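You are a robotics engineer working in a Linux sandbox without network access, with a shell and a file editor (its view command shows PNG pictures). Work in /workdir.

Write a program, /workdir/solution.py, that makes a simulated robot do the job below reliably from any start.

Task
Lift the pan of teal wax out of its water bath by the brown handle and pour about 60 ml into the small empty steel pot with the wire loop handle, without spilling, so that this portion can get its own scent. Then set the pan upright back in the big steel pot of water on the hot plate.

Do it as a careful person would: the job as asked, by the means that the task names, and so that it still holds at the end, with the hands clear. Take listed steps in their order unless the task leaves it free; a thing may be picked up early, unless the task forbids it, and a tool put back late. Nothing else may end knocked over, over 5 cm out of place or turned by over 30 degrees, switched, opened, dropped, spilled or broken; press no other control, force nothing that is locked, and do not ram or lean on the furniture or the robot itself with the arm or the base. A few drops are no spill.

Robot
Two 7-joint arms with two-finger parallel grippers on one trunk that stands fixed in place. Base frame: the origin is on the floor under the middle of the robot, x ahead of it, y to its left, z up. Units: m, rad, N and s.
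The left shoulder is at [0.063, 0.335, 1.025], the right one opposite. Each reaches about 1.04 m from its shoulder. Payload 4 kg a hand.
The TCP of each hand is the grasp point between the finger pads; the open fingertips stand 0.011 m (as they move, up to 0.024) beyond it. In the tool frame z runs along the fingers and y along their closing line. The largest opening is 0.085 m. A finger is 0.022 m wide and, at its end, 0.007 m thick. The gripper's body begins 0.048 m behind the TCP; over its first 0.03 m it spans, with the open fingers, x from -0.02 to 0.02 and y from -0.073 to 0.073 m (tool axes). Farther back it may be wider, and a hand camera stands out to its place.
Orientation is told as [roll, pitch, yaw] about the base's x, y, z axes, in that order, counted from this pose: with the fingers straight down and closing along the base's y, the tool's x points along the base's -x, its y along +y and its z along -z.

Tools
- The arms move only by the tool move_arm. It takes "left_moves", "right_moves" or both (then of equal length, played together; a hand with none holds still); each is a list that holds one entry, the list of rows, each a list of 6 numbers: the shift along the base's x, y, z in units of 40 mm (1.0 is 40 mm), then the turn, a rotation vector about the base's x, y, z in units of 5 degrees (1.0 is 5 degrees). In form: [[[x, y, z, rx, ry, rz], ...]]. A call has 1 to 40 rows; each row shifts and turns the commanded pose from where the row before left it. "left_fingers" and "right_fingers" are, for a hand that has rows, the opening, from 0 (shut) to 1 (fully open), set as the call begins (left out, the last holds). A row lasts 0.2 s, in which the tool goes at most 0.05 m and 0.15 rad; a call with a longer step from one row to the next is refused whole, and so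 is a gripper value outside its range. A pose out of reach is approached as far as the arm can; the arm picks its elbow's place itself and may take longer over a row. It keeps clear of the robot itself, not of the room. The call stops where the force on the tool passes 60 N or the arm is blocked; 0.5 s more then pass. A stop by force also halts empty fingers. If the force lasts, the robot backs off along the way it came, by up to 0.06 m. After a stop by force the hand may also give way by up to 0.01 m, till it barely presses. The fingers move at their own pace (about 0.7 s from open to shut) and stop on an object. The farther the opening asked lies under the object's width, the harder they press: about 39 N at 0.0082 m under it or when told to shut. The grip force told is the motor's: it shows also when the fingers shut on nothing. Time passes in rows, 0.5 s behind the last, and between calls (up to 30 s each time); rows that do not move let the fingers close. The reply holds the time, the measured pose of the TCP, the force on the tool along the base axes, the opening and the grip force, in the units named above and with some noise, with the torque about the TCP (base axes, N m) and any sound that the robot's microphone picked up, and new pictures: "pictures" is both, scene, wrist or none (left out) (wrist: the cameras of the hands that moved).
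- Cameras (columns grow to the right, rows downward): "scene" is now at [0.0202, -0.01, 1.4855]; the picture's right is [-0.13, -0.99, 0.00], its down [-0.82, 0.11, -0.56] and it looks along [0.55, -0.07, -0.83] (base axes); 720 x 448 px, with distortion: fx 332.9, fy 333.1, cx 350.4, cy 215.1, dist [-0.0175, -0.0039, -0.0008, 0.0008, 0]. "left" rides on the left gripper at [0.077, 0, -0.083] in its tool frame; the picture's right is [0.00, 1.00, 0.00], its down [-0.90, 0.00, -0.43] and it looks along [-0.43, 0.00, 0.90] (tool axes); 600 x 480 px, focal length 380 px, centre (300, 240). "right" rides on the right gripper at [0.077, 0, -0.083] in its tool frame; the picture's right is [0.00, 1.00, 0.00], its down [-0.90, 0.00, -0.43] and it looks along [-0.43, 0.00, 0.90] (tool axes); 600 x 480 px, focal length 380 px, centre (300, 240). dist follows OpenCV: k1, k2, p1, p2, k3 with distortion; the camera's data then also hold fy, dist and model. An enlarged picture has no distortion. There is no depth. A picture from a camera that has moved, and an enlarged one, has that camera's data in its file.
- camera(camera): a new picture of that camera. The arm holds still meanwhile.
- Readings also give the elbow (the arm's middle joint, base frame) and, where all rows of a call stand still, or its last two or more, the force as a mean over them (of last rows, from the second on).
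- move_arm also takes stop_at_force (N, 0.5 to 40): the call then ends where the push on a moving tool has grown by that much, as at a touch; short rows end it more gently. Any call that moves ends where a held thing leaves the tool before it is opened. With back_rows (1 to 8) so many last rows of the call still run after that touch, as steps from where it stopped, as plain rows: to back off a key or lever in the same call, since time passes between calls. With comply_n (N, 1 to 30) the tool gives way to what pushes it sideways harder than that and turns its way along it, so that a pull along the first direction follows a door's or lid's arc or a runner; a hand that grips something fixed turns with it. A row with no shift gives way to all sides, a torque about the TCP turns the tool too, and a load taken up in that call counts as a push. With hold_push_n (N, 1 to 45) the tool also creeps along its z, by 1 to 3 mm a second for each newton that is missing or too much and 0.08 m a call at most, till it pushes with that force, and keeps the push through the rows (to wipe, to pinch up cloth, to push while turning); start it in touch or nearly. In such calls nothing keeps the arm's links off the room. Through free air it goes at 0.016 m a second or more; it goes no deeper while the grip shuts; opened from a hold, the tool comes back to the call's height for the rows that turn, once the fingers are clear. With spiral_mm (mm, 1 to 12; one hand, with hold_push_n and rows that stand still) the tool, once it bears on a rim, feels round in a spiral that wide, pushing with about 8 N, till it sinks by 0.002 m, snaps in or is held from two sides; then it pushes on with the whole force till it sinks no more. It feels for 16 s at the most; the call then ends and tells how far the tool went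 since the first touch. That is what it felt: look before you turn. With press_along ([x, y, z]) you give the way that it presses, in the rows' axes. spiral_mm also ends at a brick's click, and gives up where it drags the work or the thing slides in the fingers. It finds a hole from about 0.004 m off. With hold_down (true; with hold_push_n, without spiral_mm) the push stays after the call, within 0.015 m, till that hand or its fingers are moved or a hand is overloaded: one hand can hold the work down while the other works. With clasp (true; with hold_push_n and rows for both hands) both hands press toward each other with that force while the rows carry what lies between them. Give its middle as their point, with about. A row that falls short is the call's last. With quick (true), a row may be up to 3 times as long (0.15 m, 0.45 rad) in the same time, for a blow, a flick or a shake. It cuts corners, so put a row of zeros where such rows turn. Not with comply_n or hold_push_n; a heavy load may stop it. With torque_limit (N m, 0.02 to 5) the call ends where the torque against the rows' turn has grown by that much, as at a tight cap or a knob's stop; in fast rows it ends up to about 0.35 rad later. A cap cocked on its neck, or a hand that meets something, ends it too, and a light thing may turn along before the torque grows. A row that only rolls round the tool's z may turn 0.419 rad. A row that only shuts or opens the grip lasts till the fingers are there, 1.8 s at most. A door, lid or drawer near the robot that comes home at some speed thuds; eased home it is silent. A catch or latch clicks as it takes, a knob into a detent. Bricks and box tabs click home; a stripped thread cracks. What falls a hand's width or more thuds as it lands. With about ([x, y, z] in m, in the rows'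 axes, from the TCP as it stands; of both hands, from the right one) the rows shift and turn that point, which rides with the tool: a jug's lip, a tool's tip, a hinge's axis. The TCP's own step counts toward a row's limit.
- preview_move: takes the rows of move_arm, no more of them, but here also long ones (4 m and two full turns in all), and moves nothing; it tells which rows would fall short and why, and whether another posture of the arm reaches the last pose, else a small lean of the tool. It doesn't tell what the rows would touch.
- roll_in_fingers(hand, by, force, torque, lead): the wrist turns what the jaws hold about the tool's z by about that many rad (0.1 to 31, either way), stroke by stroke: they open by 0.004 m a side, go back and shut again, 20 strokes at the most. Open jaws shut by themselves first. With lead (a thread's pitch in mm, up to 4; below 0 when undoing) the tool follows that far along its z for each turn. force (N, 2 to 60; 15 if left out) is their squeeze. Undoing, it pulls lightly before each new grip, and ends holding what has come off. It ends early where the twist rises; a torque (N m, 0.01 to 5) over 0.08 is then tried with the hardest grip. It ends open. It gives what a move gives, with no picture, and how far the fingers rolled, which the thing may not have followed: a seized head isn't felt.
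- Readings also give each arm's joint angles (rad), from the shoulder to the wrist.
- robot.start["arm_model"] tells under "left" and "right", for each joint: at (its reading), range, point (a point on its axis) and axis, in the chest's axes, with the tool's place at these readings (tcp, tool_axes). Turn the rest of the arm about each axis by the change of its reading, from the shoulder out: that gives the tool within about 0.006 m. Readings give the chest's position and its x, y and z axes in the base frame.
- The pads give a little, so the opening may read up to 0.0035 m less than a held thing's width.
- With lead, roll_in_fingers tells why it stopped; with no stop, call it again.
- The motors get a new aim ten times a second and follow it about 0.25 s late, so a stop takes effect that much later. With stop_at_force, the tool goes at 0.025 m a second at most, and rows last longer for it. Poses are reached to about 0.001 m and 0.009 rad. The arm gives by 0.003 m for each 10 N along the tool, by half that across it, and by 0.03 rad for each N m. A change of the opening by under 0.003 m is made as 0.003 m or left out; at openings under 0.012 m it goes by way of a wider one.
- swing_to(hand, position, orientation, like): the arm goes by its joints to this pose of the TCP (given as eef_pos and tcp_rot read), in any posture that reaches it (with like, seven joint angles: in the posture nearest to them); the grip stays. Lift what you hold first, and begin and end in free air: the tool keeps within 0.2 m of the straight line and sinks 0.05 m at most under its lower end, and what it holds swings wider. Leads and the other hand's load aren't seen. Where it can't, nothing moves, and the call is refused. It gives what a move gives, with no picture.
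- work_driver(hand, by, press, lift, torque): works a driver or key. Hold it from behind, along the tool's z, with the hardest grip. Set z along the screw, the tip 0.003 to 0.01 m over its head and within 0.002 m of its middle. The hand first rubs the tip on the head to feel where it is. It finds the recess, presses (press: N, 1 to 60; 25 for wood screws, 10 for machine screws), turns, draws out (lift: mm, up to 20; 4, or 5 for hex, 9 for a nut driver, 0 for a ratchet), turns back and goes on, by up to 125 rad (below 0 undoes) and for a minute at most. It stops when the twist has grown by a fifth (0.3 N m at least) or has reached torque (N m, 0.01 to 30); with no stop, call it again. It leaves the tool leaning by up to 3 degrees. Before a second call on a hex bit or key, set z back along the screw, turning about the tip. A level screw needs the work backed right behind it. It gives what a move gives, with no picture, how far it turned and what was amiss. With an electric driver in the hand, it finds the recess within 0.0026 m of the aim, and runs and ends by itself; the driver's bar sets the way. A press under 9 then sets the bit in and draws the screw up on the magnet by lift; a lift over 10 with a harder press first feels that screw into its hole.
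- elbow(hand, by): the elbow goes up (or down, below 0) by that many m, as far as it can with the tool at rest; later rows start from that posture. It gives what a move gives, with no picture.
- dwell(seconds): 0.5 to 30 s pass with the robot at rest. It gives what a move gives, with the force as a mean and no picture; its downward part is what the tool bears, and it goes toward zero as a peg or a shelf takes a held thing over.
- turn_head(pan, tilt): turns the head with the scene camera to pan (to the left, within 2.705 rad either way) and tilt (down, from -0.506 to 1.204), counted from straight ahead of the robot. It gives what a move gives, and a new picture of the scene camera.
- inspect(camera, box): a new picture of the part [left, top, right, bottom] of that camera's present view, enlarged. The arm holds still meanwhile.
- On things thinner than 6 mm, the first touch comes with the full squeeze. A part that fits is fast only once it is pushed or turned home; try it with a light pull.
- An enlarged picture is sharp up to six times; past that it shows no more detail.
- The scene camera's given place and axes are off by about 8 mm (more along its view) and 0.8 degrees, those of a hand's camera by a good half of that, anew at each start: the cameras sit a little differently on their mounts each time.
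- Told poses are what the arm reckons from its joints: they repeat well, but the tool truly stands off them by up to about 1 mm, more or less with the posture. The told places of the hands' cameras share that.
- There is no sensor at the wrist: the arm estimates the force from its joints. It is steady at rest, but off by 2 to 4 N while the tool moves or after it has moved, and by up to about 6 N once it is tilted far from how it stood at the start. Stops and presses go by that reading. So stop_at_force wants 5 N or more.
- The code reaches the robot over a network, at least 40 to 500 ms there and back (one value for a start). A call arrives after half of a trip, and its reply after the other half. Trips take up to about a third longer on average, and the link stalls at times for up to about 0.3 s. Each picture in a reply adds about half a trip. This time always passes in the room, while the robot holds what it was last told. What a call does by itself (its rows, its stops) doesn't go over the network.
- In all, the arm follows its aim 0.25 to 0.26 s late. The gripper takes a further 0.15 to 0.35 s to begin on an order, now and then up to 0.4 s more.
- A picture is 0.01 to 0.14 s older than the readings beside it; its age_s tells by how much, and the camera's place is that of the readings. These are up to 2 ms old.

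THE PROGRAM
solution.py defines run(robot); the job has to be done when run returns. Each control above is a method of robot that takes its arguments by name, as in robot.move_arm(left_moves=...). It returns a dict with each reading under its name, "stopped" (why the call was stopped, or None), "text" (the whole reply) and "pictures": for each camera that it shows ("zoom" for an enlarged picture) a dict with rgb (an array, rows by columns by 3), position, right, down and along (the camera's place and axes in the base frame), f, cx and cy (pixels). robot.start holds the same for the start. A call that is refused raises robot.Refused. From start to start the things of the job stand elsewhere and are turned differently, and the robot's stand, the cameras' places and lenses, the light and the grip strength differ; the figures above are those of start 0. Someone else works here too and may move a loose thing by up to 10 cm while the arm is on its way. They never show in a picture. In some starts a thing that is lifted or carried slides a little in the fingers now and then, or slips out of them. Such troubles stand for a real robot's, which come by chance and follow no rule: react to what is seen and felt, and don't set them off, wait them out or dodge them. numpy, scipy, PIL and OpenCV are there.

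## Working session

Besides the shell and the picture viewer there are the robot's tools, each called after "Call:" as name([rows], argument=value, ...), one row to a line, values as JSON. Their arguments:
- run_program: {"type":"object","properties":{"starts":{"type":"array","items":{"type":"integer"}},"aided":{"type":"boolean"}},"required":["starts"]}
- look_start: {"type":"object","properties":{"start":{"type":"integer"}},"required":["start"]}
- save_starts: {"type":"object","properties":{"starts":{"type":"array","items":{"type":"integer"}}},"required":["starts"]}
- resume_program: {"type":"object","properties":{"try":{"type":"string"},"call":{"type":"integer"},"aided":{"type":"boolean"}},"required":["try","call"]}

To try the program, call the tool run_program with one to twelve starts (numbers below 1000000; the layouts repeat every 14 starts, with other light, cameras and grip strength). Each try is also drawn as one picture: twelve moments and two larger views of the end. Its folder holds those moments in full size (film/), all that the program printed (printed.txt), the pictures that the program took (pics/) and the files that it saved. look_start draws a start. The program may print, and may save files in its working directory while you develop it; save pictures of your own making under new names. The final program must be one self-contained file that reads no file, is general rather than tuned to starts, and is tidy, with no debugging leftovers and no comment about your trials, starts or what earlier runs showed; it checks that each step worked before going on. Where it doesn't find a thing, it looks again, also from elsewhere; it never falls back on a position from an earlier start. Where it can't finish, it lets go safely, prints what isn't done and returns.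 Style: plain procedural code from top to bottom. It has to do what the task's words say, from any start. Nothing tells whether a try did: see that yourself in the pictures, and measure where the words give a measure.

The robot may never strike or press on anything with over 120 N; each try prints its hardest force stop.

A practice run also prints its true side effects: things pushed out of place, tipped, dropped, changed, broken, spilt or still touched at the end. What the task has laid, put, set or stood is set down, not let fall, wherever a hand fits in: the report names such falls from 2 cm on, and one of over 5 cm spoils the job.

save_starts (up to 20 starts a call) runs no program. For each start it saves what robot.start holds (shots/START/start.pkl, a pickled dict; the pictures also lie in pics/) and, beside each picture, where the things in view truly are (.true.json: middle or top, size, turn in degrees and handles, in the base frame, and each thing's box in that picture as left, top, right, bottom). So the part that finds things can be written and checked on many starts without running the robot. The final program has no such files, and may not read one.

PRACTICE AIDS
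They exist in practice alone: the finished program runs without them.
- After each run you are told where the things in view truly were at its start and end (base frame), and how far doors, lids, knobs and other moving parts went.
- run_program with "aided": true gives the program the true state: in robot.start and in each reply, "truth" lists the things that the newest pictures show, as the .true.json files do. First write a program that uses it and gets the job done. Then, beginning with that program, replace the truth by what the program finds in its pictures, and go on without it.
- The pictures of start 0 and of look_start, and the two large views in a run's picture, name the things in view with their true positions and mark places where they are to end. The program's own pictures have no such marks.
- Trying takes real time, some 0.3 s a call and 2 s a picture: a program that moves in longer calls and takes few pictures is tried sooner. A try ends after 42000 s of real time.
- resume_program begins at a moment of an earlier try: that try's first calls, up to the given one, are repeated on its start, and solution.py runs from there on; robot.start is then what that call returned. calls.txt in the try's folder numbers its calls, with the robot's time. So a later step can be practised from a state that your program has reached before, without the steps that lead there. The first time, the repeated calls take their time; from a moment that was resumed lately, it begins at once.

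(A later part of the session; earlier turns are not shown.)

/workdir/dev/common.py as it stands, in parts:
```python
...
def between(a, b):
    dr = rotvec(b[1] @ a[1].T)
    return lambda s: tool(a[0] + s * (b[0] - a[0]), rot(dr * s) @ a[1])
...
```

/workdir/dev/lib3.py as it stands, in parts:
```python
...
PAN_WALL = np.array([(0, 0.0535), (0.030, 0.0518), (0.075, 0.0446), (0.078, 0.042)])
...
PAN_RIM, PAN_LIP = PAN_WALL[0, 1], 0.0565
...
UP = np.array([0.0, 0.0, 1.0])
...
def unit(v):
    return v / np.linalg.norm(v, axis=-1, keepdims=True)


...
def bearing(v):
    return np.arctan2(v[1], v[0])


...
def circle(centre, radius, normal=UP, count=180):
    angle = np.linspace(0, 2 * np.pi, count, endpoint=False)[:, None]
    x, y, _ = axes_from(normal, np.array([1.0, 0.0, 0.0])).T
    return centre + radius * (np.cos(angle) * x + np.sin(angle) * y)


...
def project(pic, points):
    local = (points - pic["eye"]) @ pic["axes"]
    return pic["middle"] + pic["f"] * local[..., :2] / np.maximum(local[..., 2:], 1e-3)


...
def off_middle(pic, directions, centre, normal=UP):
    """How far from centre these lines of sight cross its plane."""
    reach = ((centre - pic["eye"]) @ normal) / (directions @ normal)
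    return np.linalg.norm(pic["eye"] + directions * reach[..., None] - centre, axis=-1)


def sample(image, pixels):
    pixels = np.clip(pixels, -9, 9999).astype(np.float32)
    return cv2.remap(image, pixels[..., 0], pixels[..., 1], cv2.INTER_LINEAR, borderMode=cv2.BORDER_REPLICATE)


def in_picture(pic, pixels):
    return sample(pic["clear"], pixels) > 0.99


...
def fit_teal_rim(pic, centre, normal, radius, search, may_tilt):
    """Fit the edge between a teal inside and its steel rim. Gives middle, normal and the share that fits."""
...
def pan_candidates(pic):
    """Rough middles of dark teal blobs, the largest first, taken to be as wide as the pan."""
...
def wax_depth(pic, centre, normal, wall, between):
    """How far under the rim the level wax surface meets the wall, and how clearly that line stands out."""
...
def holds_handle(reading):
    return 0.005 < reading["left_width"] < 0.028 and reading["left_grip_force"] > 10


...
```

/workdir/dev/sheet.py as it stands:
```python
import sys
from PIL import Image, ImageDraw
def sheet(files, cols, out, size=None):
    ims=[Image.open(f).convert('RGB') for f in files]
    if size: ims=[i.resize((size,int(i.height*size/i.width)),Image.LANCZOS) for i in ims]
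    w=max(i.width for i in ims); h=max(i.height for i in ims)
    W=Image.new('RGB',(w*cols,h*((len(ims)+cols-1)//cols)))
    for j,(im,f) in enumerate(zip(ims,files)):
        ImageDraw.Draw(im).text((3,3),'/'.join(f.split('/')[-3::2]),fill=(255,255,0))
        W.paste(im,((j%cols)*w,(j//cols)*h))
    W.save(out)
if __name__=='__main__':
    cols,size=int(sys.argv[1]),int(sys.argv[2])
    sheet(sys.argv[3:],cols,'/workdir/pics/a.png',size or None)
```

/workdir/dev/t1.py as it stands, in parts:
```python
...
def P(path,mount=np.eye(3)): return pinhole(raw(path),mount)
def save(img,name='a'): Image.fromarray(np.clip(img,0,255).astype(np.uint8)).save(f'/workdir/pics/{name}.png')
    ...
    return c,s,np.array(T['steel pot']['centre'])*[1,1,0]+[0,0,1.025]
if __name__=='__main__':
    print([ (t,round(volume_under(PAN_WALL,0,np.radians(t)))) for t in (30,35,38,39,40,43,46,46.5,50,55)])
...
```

View /workdir/pics/a.png

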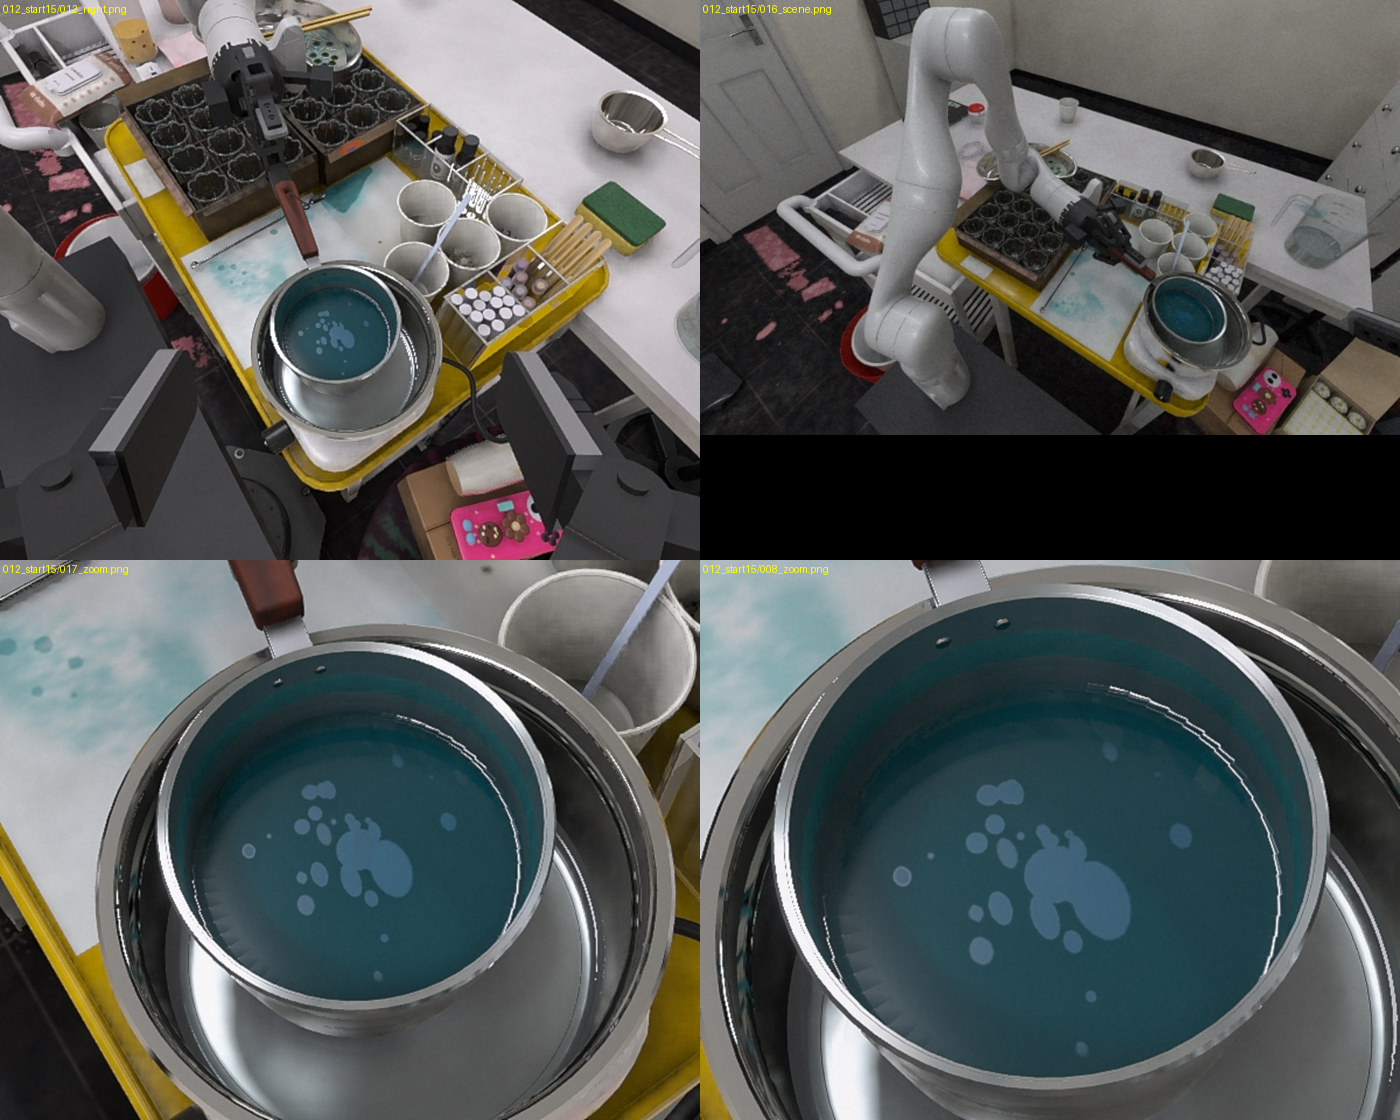

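```bash
cd /workdir && cp dev/lib3.py solution.py && cat >> solution.py <<'EOF'


def true_pan(reading):
    T = reading["truth"]; T = T if isinstance(T, list) else T["things"]
    return [t for t in T if t["name"] == "wax pan"][0]

def run(robot):
    r = robot.start
    print(r["text"])
    r = robot.dwell(seconds=1)
    print(r["text"])
    p = robot.camera(camera="right")
    print(true_pan(p))
    robot.camera(camera="left")
    robot.inspect(camera="right", box=[170, 100, 370, 260])
    robot.inspect(camera="scene", box=[380, 190, 560, 302])
EOF
```

```text
(no output)
```

Call:
resume_program(try="012_start15", call=15, aided=true)

```text
start 15: the program ran to its end; ended at 37 s after 5 calls; force stops 0; side effects: wax pan is still touched; picture: runs/013_start15/film.png
truly, at the start (base frame, m): wax pan middle [0.345, 0.041, 0.998], turned 76.0 degrees; melting pot middle [0.919, 0.019, 0.909], turned -87.0 degrees; steel pot middle [0.331, -0.028, 0.987], turned -90.0 degrees; glitter tube cap middle [0.536, -0.081, 0.951], turned -90.0 degrees; glue stick middle [0.483, -0.084, 0.925], turned -17.0 degrees; glue stick middle [0.469, -0.079, 0.923], turned -42.0 degrees; flower glass middle [0.436, 0.28, 0.913], turned -87.0 degrees; glue stick middle [0.469, -0.065, 0.927], turned -23.0 degrees; glue stick middle [0.497, -0.079, 0.927], turned -69.0 degrees; flower glass middle [0.379, 0.279, 0.913], turned -52.0 degrees; glue stick middle [0.483, -0.07, 0.925], turned -9.0 degrees; glitter tube cap middle [0.54, -0.065, 0.951], turned -90.0 degrees; glue stick middle [0.511, -0.084, 0.926], turned -45.0 degrees; plastic stirrer middle [0.491, 0.029, 0.949], turned 13.0 degrees; glue stick middle [0.497, -0.065, 0.928], turned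 -83.0 degrees; glitter tube cap middle [0.534, -0.049, 0.951], turned -90.0 degrees
truly, at the end (base frame, m): wax pan middle [0.346, 0.044, 1.012], turned 76.0 degrees; melting pot middle [0.919, 0.019, 0.909], turned -87.0 degrees; steel pot middle [0.332, -0.025, 0.987], turned -90.0 degrees; plastic stirrer middle [0.491, 0.029, 0.949], turned 13.0 degrees; paper towel middle [0.349, 0.148, 0.881], its own corners [[0.246, 0.242, 0.88], [0.245, 0.057, 0.88], [0.452, 0.055, 0.881], [0.453, 0.24, 0.881]], 100% lying open; set wax cup middle [0.463, 0.023, 0.916], turned -38.0 degrees; hot plate middle [0.331, -0.028, 0.915], turned -90.0 degrees; stirring spoon middle [0.36, 0.22, 0.887], turned 2.0 degrees; glue stick middle [0.469, -0.036, 0.924], turned -57.0 degrees; paper towel middle [0.491, 0.144, 0.88], its own corners [[0.39, 0.232, 0.88], [0.395, 0.051, 0.88], [0.593, 0.056, 0.88], [0.588, 0.237, 0.88]], 100% lying open; glue stick middle [0.483, -0.041, 0.927], turned -56.0 degrees; set wax cup middle [0.535, 0.091, 0.916], turned 94.0 degrees; glue stick middle [0.469, -0.051, 0.924], turned -3.0 degrees; flower glass middle [0.379, 0.279, 0.913], turned -52.0 degrees; flower glass middle [0.322, 0.278, 0.913], turned -88.0 degrees; glue stick middle [0.469, -0.065, 0.927], turned -23.0 degrees
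truly, parts that move: heat dial turns from 0 (shut) to 210 (open) degrees: 0 at the start, 0 to 0 on the way, 0 at the end
t: 34.4
left_eef_pos: [0.364, 0.1006, 1.0528]
left_tcp_rot: [1.513, 0.003, 2.883]
left_force: [-3.0, -1.0, -8.5]
left_moment: [0.58, -0.27, 0.21]
left_width: 0.0161
left_grip_force: 8.5
left_joint angles: [-0.253, 0.667, -0.098, 2.051, -1.127, 1.642, 1.162]
left_elbow: [0.31, 0.4, 1.3559]
right_eef_pos: [0.2648, -0.1245, 1.2706]
right_tcp_rot: [0.016, 0.962, -2.168]
right_force: [3.0, 0.2, -1.3]
right_moment: [0.08, 0.31, 0.34]
right_width: 0.0851
right_grip_force: 0.0
right_joint angles: [-0.349, -0.628, -0.058, 1.932, -0.934, 1.47, 1.178]
right_elbow: [-0.1741, -0.25, 1.3649]
left joints allow a turn about the tool's z of: [4.189, -4.363]
chest position: [-0.0, -0.0002, 1.0247]
chest axes: [[1.0, 0.0, 0.0], [0.0, 1.0, 0.0001], [0.0, -0.0001, 1.0]]
head pan, tilt: [0.599, 0.799]
t: 36.1
left_eef_pos: [0.3636, 0.1011, 1.0529]
left_tcp_rot: [1.511, 0.002, 2.883]
left_force: [-2.1, -0.2, -8.1]
left_mean force: [-2.12, -0.2, -8.0]
left_moment: [0.4, -0.4, 0.06]
left_width: 0.0132
left_grip_force: 25.6
left_joint angles: [-0.253, 0.665, -0.098, 2.051, -1.126, 1.642, 1.161]
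left_elbow: [0.3088, 0.4, 1.356]
right_eef_pos: [0.2648, -0.1244, 1.2706]
right_tcp_rot: [0.016, 0.962, -2.168]
right_force: [3.1, 0.3, -1.1]
right_mean force: [3.06, 0.32, -1.19]
right_moment: [0.06, 0.32, 0.34]
right_width: 0.0851
right_grip_force: 0.1
right_joint angles: [-0.349, -0.628, -0.058, 1.932, -0.934, 1.47, 1.178]
right_elbow: [-0.1741, -0.25, 1.3649]
chest position: [-0.0, -0.0001, 1.0247]
chest axes: [[1.0, 0.0, 0.0], [0.0, 1.0, 0.0], [0.0, 0.0, 1.0]]
head pan, tilt: [0.599, 0.799]
{'name': 'wax pan', 'centre': [0.346, 0.044, 1.012], 'size': [0.217, 0.11, 0.088], 'yaw': 76.0, 'tilt': 4, 'foot_top_z': [0.959, 1.064], 'handles': [[0.361, 0.104, 1.054]]}
```

```bash
cd /workdir && ls runs/013_start15/pics; python3 dev/sheet.py 2 700 $(ls runs/013_start15/pics/*.png | tail -4)
```

```text
023_right.json
023_right.png
024_left.json
024_left.png
025_zoom.json
025_zoom.png
026_zoom.json
026_zoom.png
```

View /workdir/pics/a.png

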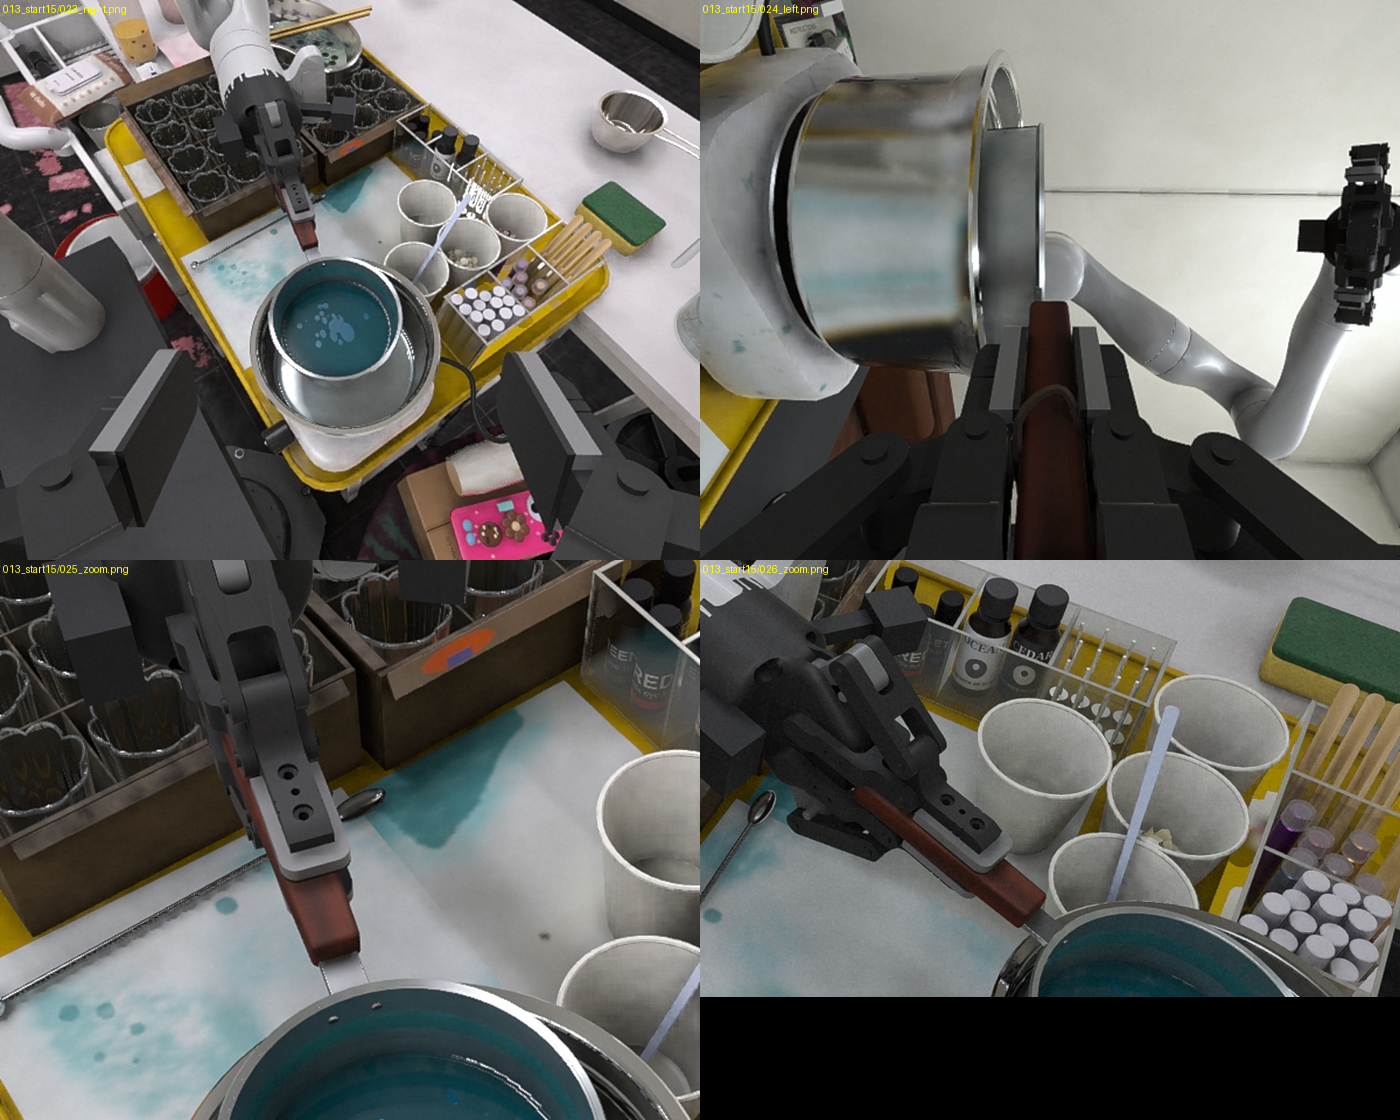

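```bash
cd /workdir && cp dev/lib3.py solution.py && python3 - <<'EOF'
s=open('solution.py').read()
s=s.replace('''    return 0.005 < reading["left_width"] < 0.028 and reading["left_grip_force"] > 10''','''    print("      hold", reading["t"], reading["left_width"], reading["left_grip_force"], reading["left_force"])
    return 0.005 < reading["left_width"] < 0.035''')
open('solution.py','w').write(s)
EOF
cp solution.py dev/lib3.py
```

```text
(no output)
```

Call:
run_program(starts=[15,0])

```text
start 15: the program crashed; ended at 35 s after 15 calls; force stops 0; side effects: wax pan is still touched; picture: runs/014_start15/film.png
truly, at the start (base frame, m): wax pan middle [0.345, 0.041, 0.998], turned 76.0 degrees; melting pot middle [0.919, 0.019, 0.909], turned -87.0 degrees; steel pot middle [0.331, -0.028, 0.987], turned -90.0 degrees; glitter tube cap middle [0.536, -0.081, 0.951], turned -90.0 degrees; glue stick middle [0.483, -0.084, 0.925], turned -17.0 degrees; glue stick middle [0.469, -0.079, 0.923], turned -42.0 degrees; flower glass middle [0.436, 0.28, 0.913], turned -87.0 degrees; glue stick middle [0.469, -0.065, 0.927], turned -23.0 degrees; glue stick middle [0.497, -0.079, 0.927], turned -69.0 degrees; flower glass middle [0.379, 0.279, 0.913], turned -52.0 degrees; glue stick middle [0.483, -0.07, 0.925], turned -9.0 degrees; glitter tube cap middle [0.54, -0.065, 0.951], turned -90.0 degrees; glue stick middle [0.511, -0.084, 0.926], turned -45.0 degrees; plastic stirrer middle [0.491, 0.029, 0.949], turned 13.0 degrees; glue stick middle [0.497, -0.065, 0.928], turned -83.0 degrees; glitter tube cap middle [0.534, -0.049, 0.951], turned -90.0 degrees
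truly, at the end (base frame, m): wax pan middle [0.347, 0.045, 1.012], turned 76.0 degrees; melting pot middle [0.919, 0.019, 0.909], turned -87.0 degrees; water bath top [0.331, -0.028, 0.953], turned -90.0 degrees; steel pot middle [0.331, -0.028, 0.987], turned -90.0 degrees; plastic stirrer middle [0.491, 0.029, 0.949], turned 13.0 degrees; paper towel middle [0.349, 0.148, 0.881], its own corners [[0.246, 0.242, 0.88], [0.245, 0.057, 0.88], [0.452, 0.055, 0.881], [0.453, 0.24, 0.881]], 100% lying open; set wax cup middle [0.463, 0.023, 0.916], turned -38.0 degrees; hot plate middle [0.331, -0.028, 0.915], turned -90.0 degrees; stirring spoon middle [0.36, 0.22, 0.887], turned 2.0 degrees; glue stick middle [0.469, -0.036, 0.924], turned -57.0 degrees; paper towel middle [0.491, 0.144, 0.88], its own corners [[0.39, 0.232, 0.88], [0.395, 0.051, 0.88], [0.593, 0.056, 0.88], [0.588, 0.237, 0.88]], 100% lying open; glue stick middle [0.483, -0.041, 0.927], turned -56.0 degrees; set wax cup middle [0.535, 0.091, 0.916], turned 94.0 degrees; glue stick middle [0.469, -0.051, 0.924], turned -3.0 degrees; flower glass middle [0.379, 0.279, 0.913], turned -52.0 degrees; flower glass middle [0.322, 0.278, 0.913], turned -88.0 degrees
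truly, parts that move: heat dial turns from 0 (shut) to 210 (open) degrees: 0 at the start, 0 to 0 on the way, 0 at the end
   ring [0.934  0.062  0.9314] 0.72 True
   standing [ 0.3347 -0.008   1.0288] [ 0.0031 -0.0012  1.    ] 0.99 depth 0.037 2.6
   again [ 0.3361 -0.0072  1.027 ] 75.7 75.7
   bath [ 0.3312 -0.0279  1.0209] 0.6
   shut 0.0132 26.3 [-2.6, -1.0, 1.3] [0.3232, 0.4021, 1.3462]
   grip [ 0.0002 -0.0013 -0.0048] [ 3.2 -1.   0.1] 0.98 0.0132
      hold 34.6 0.0132 25.2 [-2.4, -0.4, -6.5]
Traceback (most recent call last):
  File "solution.py", line 587, in run
    reading = carry(robot, reading, grip, upright(pan, centre[2] + 0.02), step=0.01)
  File "solution.py", line 448, in carry
    return lead_pan(robot, reading, grip, [blend(start, goal, s) for s in easing(count)], **options)
  File "solution.py", line 440, in lead_pan
    raise Trouble(f"the pan did not get to its place ({reading['stopped']})")
<run_path>.Trouble: the pan did not get to its place (None)

start 0: the program ran to its end; ended at 109 s after 49 calls; force stops 0; side effects: none; picture: runs/014_start0/film.png
truly, at the start (base frame, m): wax pan middle [0.395, -0.009, 0.998], turned 76.0 degrees; melting pot middle [0.843, 0.287, 0.909], turned 30.0 degrees; water bath top [0.381, -0.078, 0.953], turned -90.0 degrees; steel pot middle [0.381, -0.078, 0.987], turned -90.0 degrees; hot plate middle [0.381, -0.078, 0.915], turned -90.0 degrees; heat dial middle [0.291, -0.089, 0.912], turned to 0.0 degrees (shut 0.0, open 210.0); glue stick middle [0.519, -0.115, 0.927], turned -23.0 degrees; glue stick middle [0.519, -0.101, 0.924], turned -3.0 degrees; glue stick middle [0.519, -0.086, 0.924], turned -57.0 degrees; glue stick middle [0.519, -0.129, 0.923], turned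 -42.0 degrees; plastic stirrer middle [0.541, -0.021, 0.949], turned 13.0 degrees; glue stick middle [0.533, -0.091, 0.927], turned -56.0 degrees; glue stick middle [0.533, -0.12, 0.925], turned -9.0 degrees; glue stick middle [0.533, -0.106, 0.925], turned -51.0 degrees; glue stick middle [0.533, -0.134, 0.925], turned -17.0 degrees; glue stick middle [0.547, -0.115, 0.928], turned -83.0 degrees
truly, at the end (base frame, m): wax pan middle [0.393, -0.014, 0.998], turned 75.0 degrees; melting pot middle [0.843, 0.287, 0.909], turned 30.0 degrees; water bath top [0.381, -0.078, 0.953], turned -90.0 degrees; flower glass middle [0.428, 0.287, 0.913], turned -46.0 degrees; flower glass middle [0.485, 0.288, 0.913], turned -78.0 degrees; flower glass middle [0.429, 0.229, 0.913], turned -52.0 degrees; flower glass middle [0.486, 0.23, 0.913], turned -87.0 degrees; flower glass middle [0.427, 0.345, 0.913], turned -79.0 degrees; flower glass middle [0.371, 0.287, 0.913], turned -73.0 degrees; used wick tab middle [0.624, 0.337, 0.958], turned -90.0 degrees; flower glass middle [0.484, 0.346, 0.913], turned -87.0 degrees; front glass carton middle [0.422, 0.332, 0.912], turned -89.0 degrees; flower glass middle [0.372, 0.228, 0.913], turned -88.0 degrees; chopstick middle [0.618, 0.408, 0.974], turned -28.0 degrees; used wick tab middle [0.637, 0.335, 0.958], turned -90.0 degrees; kidney dish middle [0.584, 0.402, 0.965], turned -90.0 degrees
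truly, parts that move: heat dial turns from 0 (shut) to 210 (open) degrees: 0 at the start, 0 to 0 on the way, 0 at the end
   ring [0.824  0.252  0.9383] 0.68 True
   standing [ 0.3773 -0.0607  1.0303] [ 0.0108 -0.0032  0.9999] 0.99 depth 0.0427 1.9
   again [ 0.3815 -0.0604  1.0284] 76.0 76.0
   bath [ 0.3767 -0.0823  1.0227] 0.6
   shut 0.0132 38.3 [-1.3, -0.9, 2.5] [0.341, 0.352, 1.337]
   grip [-0.0009 -0.0068 -0.0025] [ 3.  -0.7 -0.1] 0.98 0.0132
      hold 36.8 0.0132 38.5 [0.3, 1.5, -3.1]
   grip [-0.0003 -0.0002 -0.0028] [ 1.4 -0.4 -0.1] 0.98 0.0132
      hold 40.0 0.0132 38.4 [2.0, -0.4, -5.0]
   grip [0.0007 0.0006 0.0015] [-0.4  0.2  0.2] 0.99 0.0132
fill 244 [36.2 49.4]
   ring [0.804  0.262  0.9317] 0.76 True
      hold 51.8 0.0132 38.5 [-0.9, 1.0, -0.2]
   grip [ 0.0001  0.0007 -0.0028] [0.3 0.2 0.3] 1.0 0.0132
   ring [0.802  0.258  0.9377] 0.77 True
   ring [0.805  0.262  0.9317] 0.73 True
      hold 57.4 0.0132 38.9 [-0.6, 1.1, -3.4]
   grip [ 0.0008 -0.0024 -0.0006] [-0.3  0.3 -0.6] 1.0 0.0132
   ring [0.805  0.262  0.9317] 0.72 True
      hold 60.3 0.0132 38.1 [-0.1, 0.2, -0.6]
      hold 67.2 0.0132 38.3 [0.4, 0.1, -0.9]
   grip [-0.0004 -0.0005  0.0002] [-0.2  0.2 -0.1] 1.0 0.0132
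      hold 71.4 0.0132 39.2 [-0.6, 3.0, -0.1]
   pot [0.8038 0.2609 0.9327] 0.88 0.0279 4.2 95
   bath [ 0.3762 -0.0798  1.0227] 0.59
      hold 83.8 0.0132 38.4 [0.7, 2.2, -2.9]
      hold 85.2 0.0132 38.5 [0.9, -0.6, -2.3]
   grip [0.0018 0.0014 0.0007] [ 0.2 -0.5  0.7] 0.99 0.0132
   bath [ 0.3817 -0.0743  1.0227] 0.59
      hold 90.5 0.0132 38.1 [-0.4, 1.3, -3.0]
    None [-0.4, 1.3, -3.0]
      hold 92.1 0.0132 38.6 [-0.1, 1.5, 1.4]
    None [-0.1, 1.5, 1.4] [-0.0002 -0.0004  0.0004]
   standing [ 0.3754 -0.0657  1.0305] [ 0.0108 -0.0029  0.9999] 0.99 depth 0.0534 5.4
left 163 gone 80
```

```bash
cd /workdir && ls runs/014_start0/pics | grep png | tr '\n' ' '; python3 dev/sheet.py 2 750 $(ls runs/014_start0/pics/*zoom.png | sed -n '1p;4p;5p;$p')
```

```text
000_left.png 000_right.png 000_scene.png 004_scene.png 005_scene.png 007_right.png 008_zoom.png 012_right.png 016_scene.png 017_zoom.png 019_zoom.png 022_zoom.png 024_right.png 027_zoom.png 028_zoom.png 031_zoom.png 032_right.png 036_zoom.png 038_zoom.png 039_zoom.png 042_right.png 046_zoom.png 047_right.png 056_right.png 057_right.png 058_zoom.png 
```

View /workdir/pics/a.png

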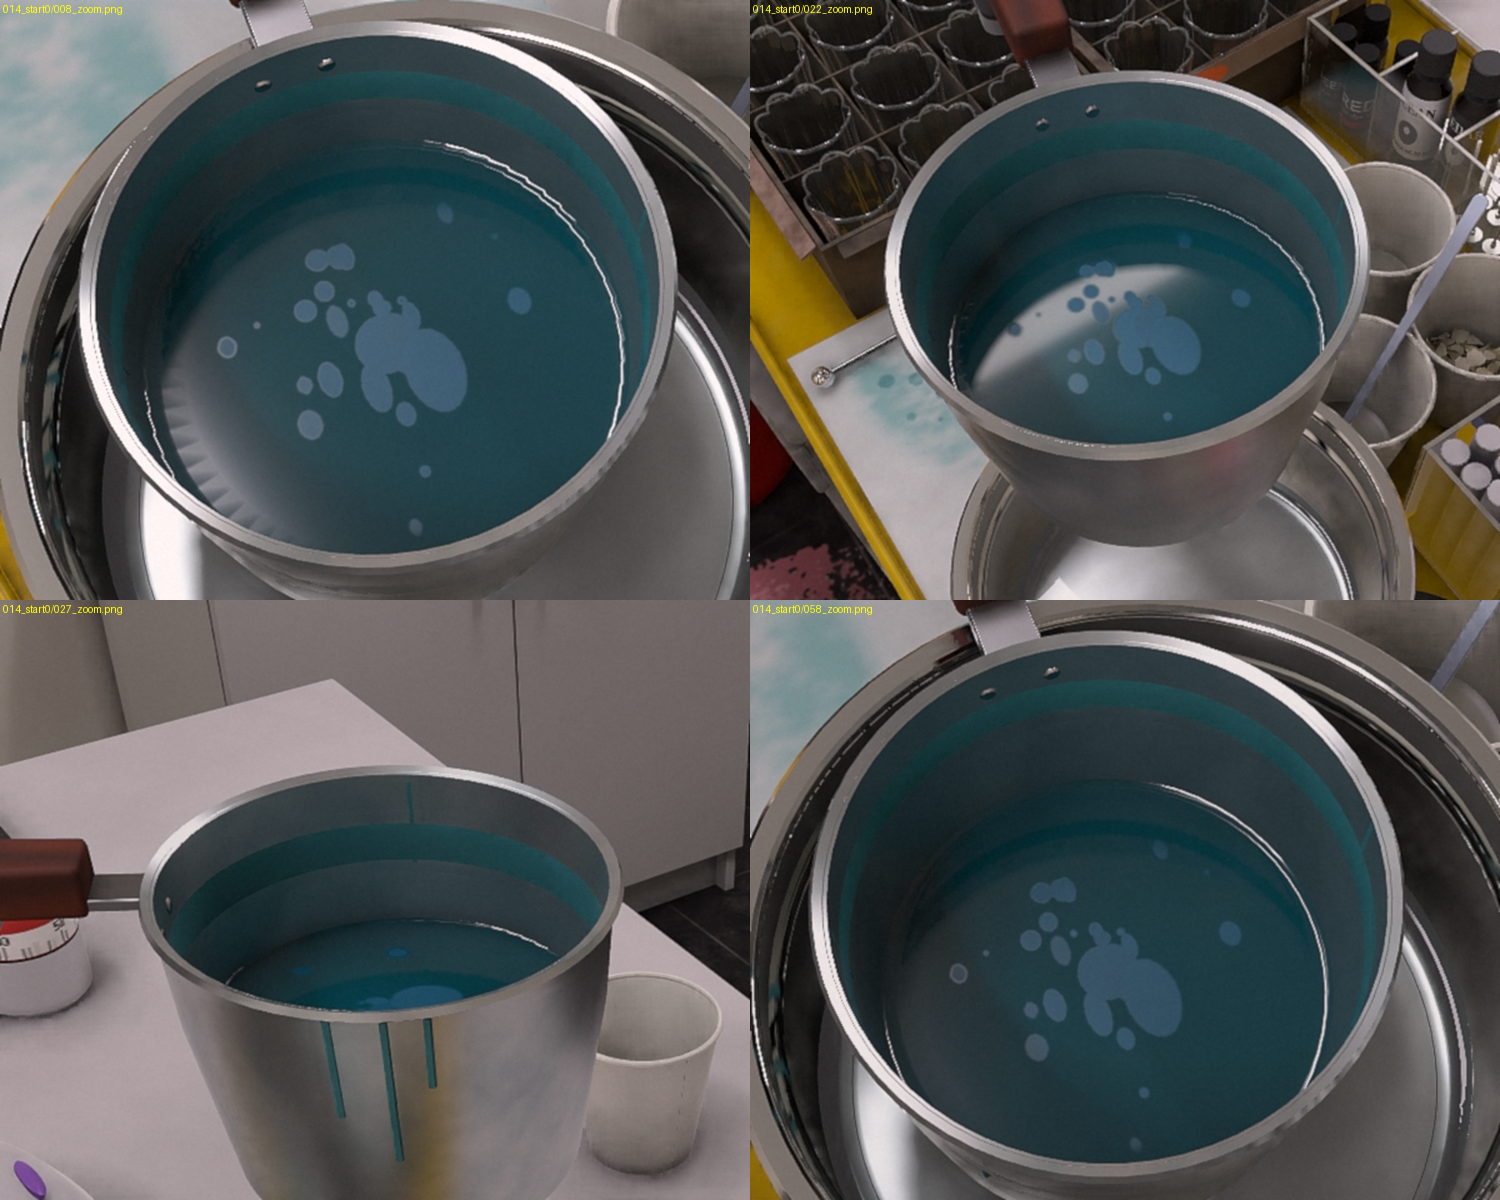

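View /workdir/runs/014_start0/film.png

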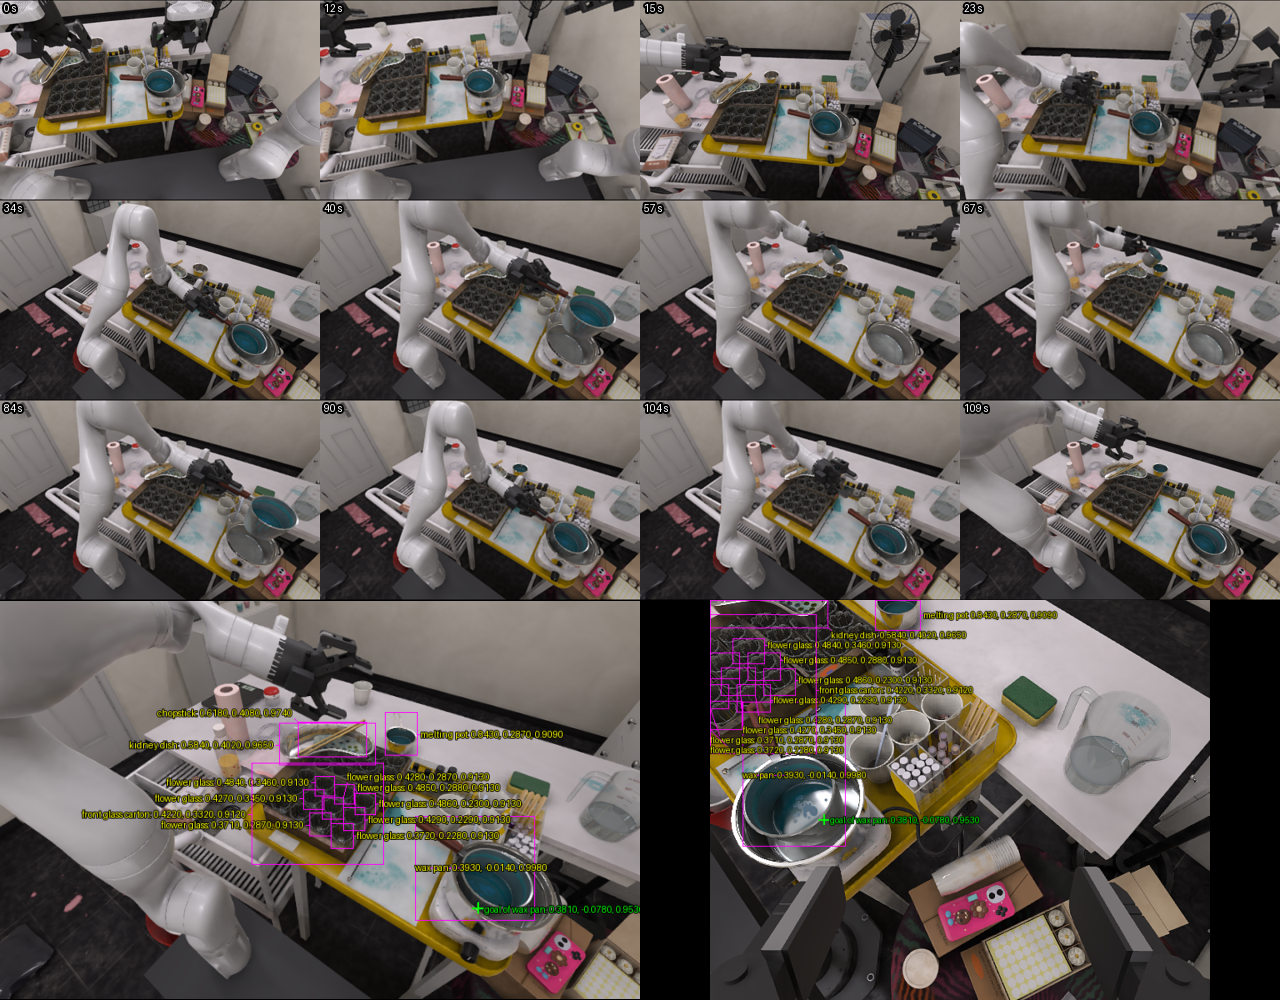

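```bash
cd /workdir && cat > dev/w1.py <<'EOF'
from t1 import *
import matplotlib; matplotlib.use('Agg'); import matplotlib.pyplot as plt
def unwrap(pic, centre, normal, wall, between, n=240):
    depths = np.arange(between[0], between[1], 0.0001)
    spokes = circle(np.zeros(3), 1.0, normal, n)
    under_rim = depths[:, None] + np.interp(depths, *wall.T)[:, None] * spokes[:, 2] / normal[2]
    points = centre - under_rim[..., None] * normal + np.interp(under_rim, *wall.T)[..., None] * spokes
    directions = points - pic["eye"]
    pixels = project(pic, points)
    seen = in_picture(pic, pixels) & (off_middle(pic, directions, centre, normal) < wall[0, 1] - 0.002)
    return depths, sample(pic["rgb"], pixels), seen
def rim(p):
    for g in pan_candidates(p):
        c,n,sh=fit_teal_rim(p,g,UP,PAN_RIM,.015,True)
        c,n,sh=fit_teal_rim(p,c,n,PAN_RIM,.004,True)
        if sh>.6: return c,n,sh
    return None
if __name__=='__main__':
    names=sys.argv[1:]
    fig,ax=plt.subplots(len(names),2,figsize=(15,2.3*len(names)))
    for k,nm in enumerate(names):
        p=P(nm); r=rim(p)
        if r is None: print(nm,'none'); continue
        c,n,sh=r; el=np.degrees(np.arcsin(unit(p['eye']-c)[2]))
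        d,col,seen=unwrap(p,c,n,PAN_WALL,(.005,.068))
        a=int(bearing(c-p['eye'])/(2*np.pi)*240); col=np.roll(col,120-a,1); seen=np.roll(seen,120-a,1)
        ax[k,0].imshow(np.clip(col*seen[...,None]*2,0,255).astype(np.uint8),extent=(0,240,68,5),aspect='auto'); ax[k,0].set_title(f'{nm} el {el:.0f} tilt {np.degrees(np.arccos(n[2])):.1f}',fontsize=8)
        m=np.ma.masked_array(np.log(col+8),~np.repeat(seen[...,None],3,2))
        g=np.ma.median(np.ma.diff(m,axis=0),axis=1).filled(0)
        for j,cc in enumerate('rgb'): ax[k,1].plot(d[1:]*1000,ndimage.gaussian_filter1d(g[:,j],3),cc)
        w=wax_depth(p,c,n,PAN_WALL,(.027,.065)); print(nm,c,round(el),w)
        if w[0]: ax[k,1].axvline(w[0]*1000,color='k',lw=.5)
    plt.tight_layout(); plt.savefig('/workdir/pics/a.png',dpi=90)
EOF
cd dev && python3 w1.py 014_start0/pics/008_zoom 014_start0/pics/022_zoom 014_start0/pics/027_zoom 014_start0/pics/046_zoom 014_start0/pics/058_zoom 014_start15/pics/008_zoom
```

```text
Traceback (most recent call last):
  File "/workdir/dev/w1.py", line 2, in <module>
    import matplotlib; matplotlib.use('Agg'); import matplotlib.pyplot as plt
    ^^^^^^^^^^^^^^^^^
ModuleNotFoundError: No module named 'matplotlib'
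```

View /workdir/pics/a.png

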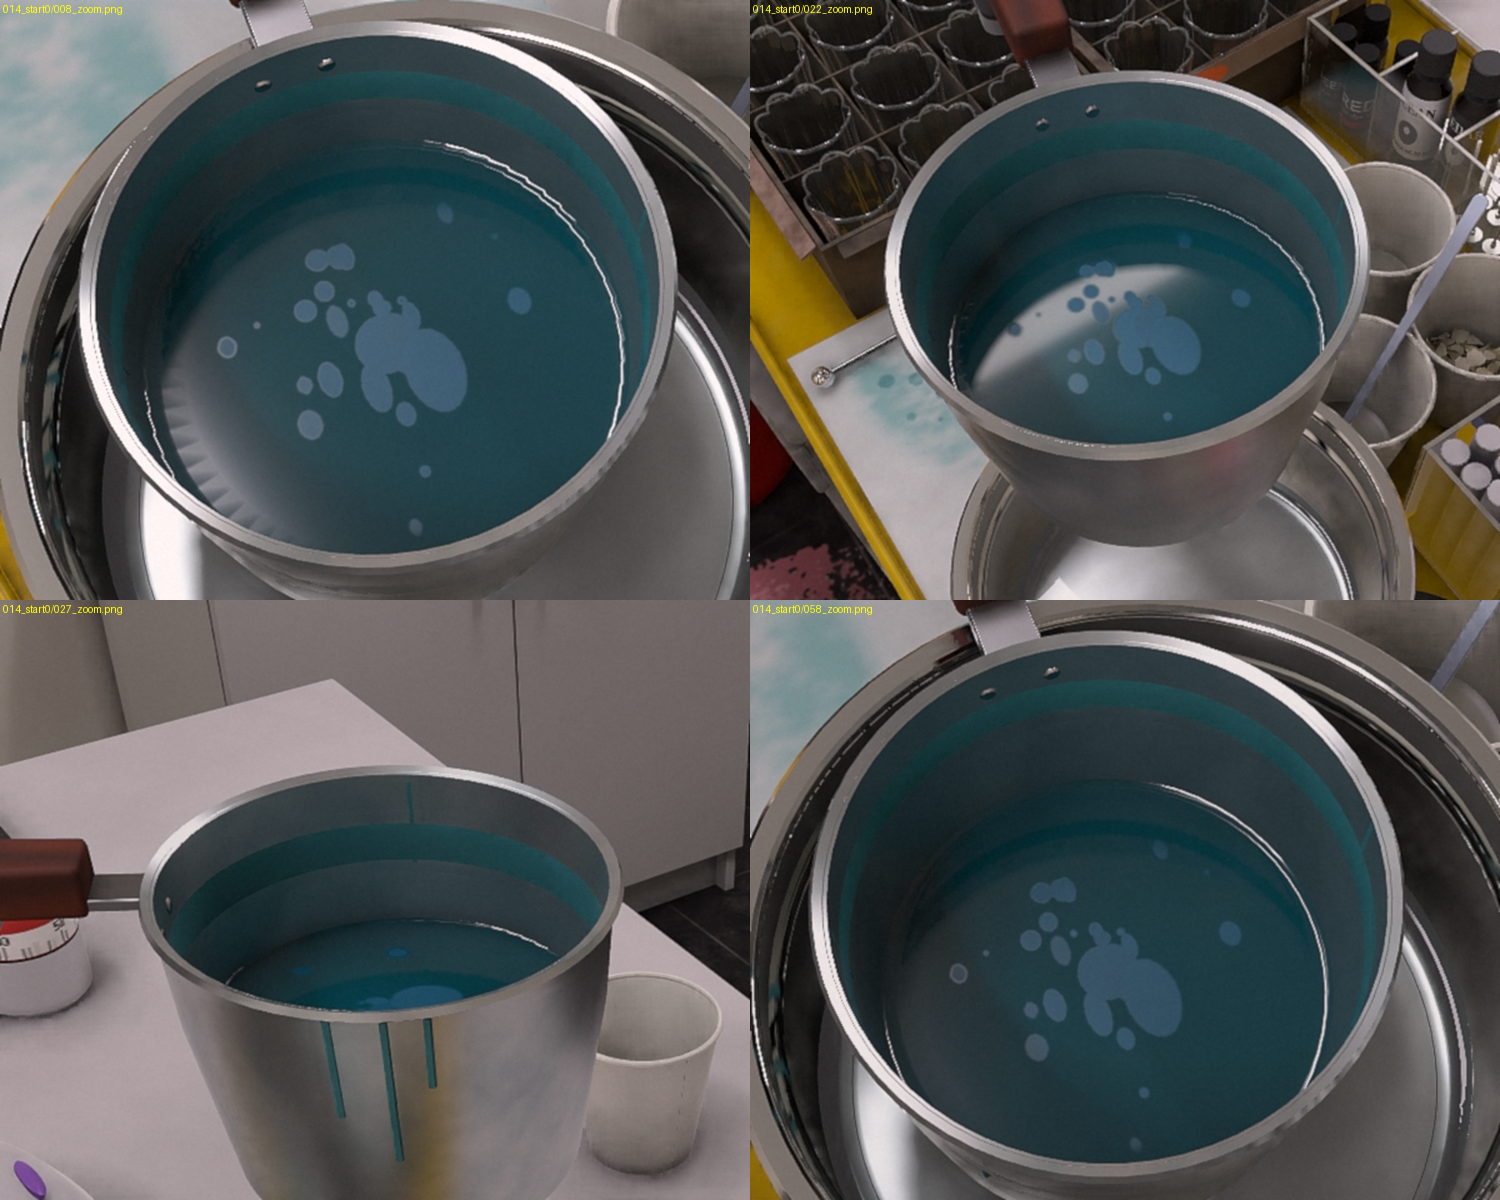

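```bash
cd /workdir && cat > dev/w1.py <<'EOF'
from t1 import *
def unwrap(pic, centre, normal, wall, between, n=240):
    depths = np.arange(between[0], between[1], 0.0001)
    spokes = circle(np.zeros(3), 1.0, normal, n)
    under_rim = depths[:, None] + np.interp(depths, *wall.T)[:, None] * spokes[:, 2] / normal[2]
    points = centre - under_rim[..., None] * normal + np.interp(under_rim, *wall.T)[..., None] * spokes
    directions = points - pic["eye"]
    pixels = project(pic, points)
    seen = in_picture(pic, pixels) & (off_middle(pic, directions, centre, normal) < wall[0, 1] - 0.002)
    return depths, sample(pic["rgb"], pixels), seen
def rim(p):
    for g in pan_candidates(p):
        c,n,sh=fit_teal_rim(p,g,UP,PAN_RIM,.015,True)
        c,n,sh=fit_teal_rim(p,c,n,PAN_RIM,.004,True)
        if sh>.6: return c,n,sh
    return None
def panel(p,c,n,wall,between,label,marks=(),gain=2.2):
    d,col,seen=unwrap(p,c,n,wall,between,480)
    a=int(bearing(c-p['eye'])/(2*np.pi)*480); col=np.roll(col,240-a,1); seen=np.roll(seen,240-a,1)
    im=np.ascontiguousarray(np.clip(col*seen[...,None]*gain,0,255).astype(np.uint8)[:,90:390])
    for k in range(len(d)):
        if abs(d[k]*200-round(d[k]*200))<1e-6: cv2.line(im,(0,k),(12,k),(255,255,0)); cv2.putText(im,str(int(round(d[k]*1000))),(14,k+4),0,.4,(255,255,0))
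    for m in marks:
        if m: k=int(round((m-d[0])/1e-4)); cv2.line(im,(270,k),(299,k),(255,0,0))
    cv2.putText(im,label,(35,12),0,.4,(255,255,255))
    return im
if __name__=='__main__':
    ims=[]
    for nm in sys.argv[1:]:
        p=P(nm); r=rim(p)
        if r is None: print(nm,'none'); continue
        c,n,sh=r; el=np.degrees(np.arcsin(unit(p['eye']-c)[2]))
        w=wax_depth(p,c,n,PAN_WALL,(.027,.065)); print(nm,c,round(el),n,w)
        ims.append(panel(p,c,n,PAN_WALL,(.010,.065),f"{nm.replace('/pics','')} el{el:.0f}",[w[0]]))
    while len(ims)%5: ims.append(0*ims[0])
    save(np.vstack([np.hstack(ims[i:i+5]) for i in range(0,len(ims),5)]))
EOF
cd dev && python3 w1.py 014_start0/pics/008_zoom 014_start0/pics/022_zoom 014_start0/pics/027_zoom 014_start0/pics/046_zoom 014_start0/pics/058_zoom 014_start15/pics/008_zoom 014_start15/pics/017_zoom $(ls ../runs/011_start15/pics/*zoom.png | head -2 | sed 's#../runs/##;s#.png##') $(ls ../runs/009_start19/pics/*zoom.png | head -1 | sed 's#../runs/##;s#.png##')
```

```text
014_start0/pics/008_zoom [ 0.3773 -0.0607  1.0303] 66 [ 0.0108 -0.0031  0.9999] (np.float64(0.04269999999999989), np.float64(1.877683344898806))
014_start0/pics/022_zoom [ 0.3793 -0.0609  1.1826] 52 [0.0127 0.0053 0.9999] (np.float64(0.051899999999999835), np.float64(2.3031358856750646))
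014_start0/pics/027_zoom [0.7821 0.3052 1.1768] 29 [ 0.013  -0.01    0.9999] (np.float64(0.054899999999999824), np.float64(4.244254506771287))
014_start0/pics/046_zoom [ 0.3788 -0.0661  1.1302] 59 [ 0.006  -0.0089  0.9999] (np.float64(0.050999999999999844), np.float64(3.8737986677132357))
014_start0/pics/058_zoom [ 0.3754 -0.0657  1.0305] 67 [ 0.0108 -0.003   0.9999] (np.float64(0.05339999999999983), np.float64(5.412894299858896))
014_start15/pics/008_zoom [ 0.3347 -0.008   1.0288] 65 [ 0.0028 -0.0011  1.    ] (np.float64(0.03699999999999993), np.float64(2.5560232486978904))
014_start15/pics/017_zoom [ 0.3337 -0.0105  1.0295] 66 [-0.0062 -0.0277  0.9996] (np.float64(0.03589999999999993), np.float64(2.199193555522559))
011_start15/pics/012_zoom none
011_start15/pics/021_zoom none
009_start19/pics/014_zoom [ 0.4275 -0.1048  1.039 ] 40 [ 0.0009 -0.0078  1.    ] (np.float64(0.03669999999999993), np.float64(3.4253918506577885))
```

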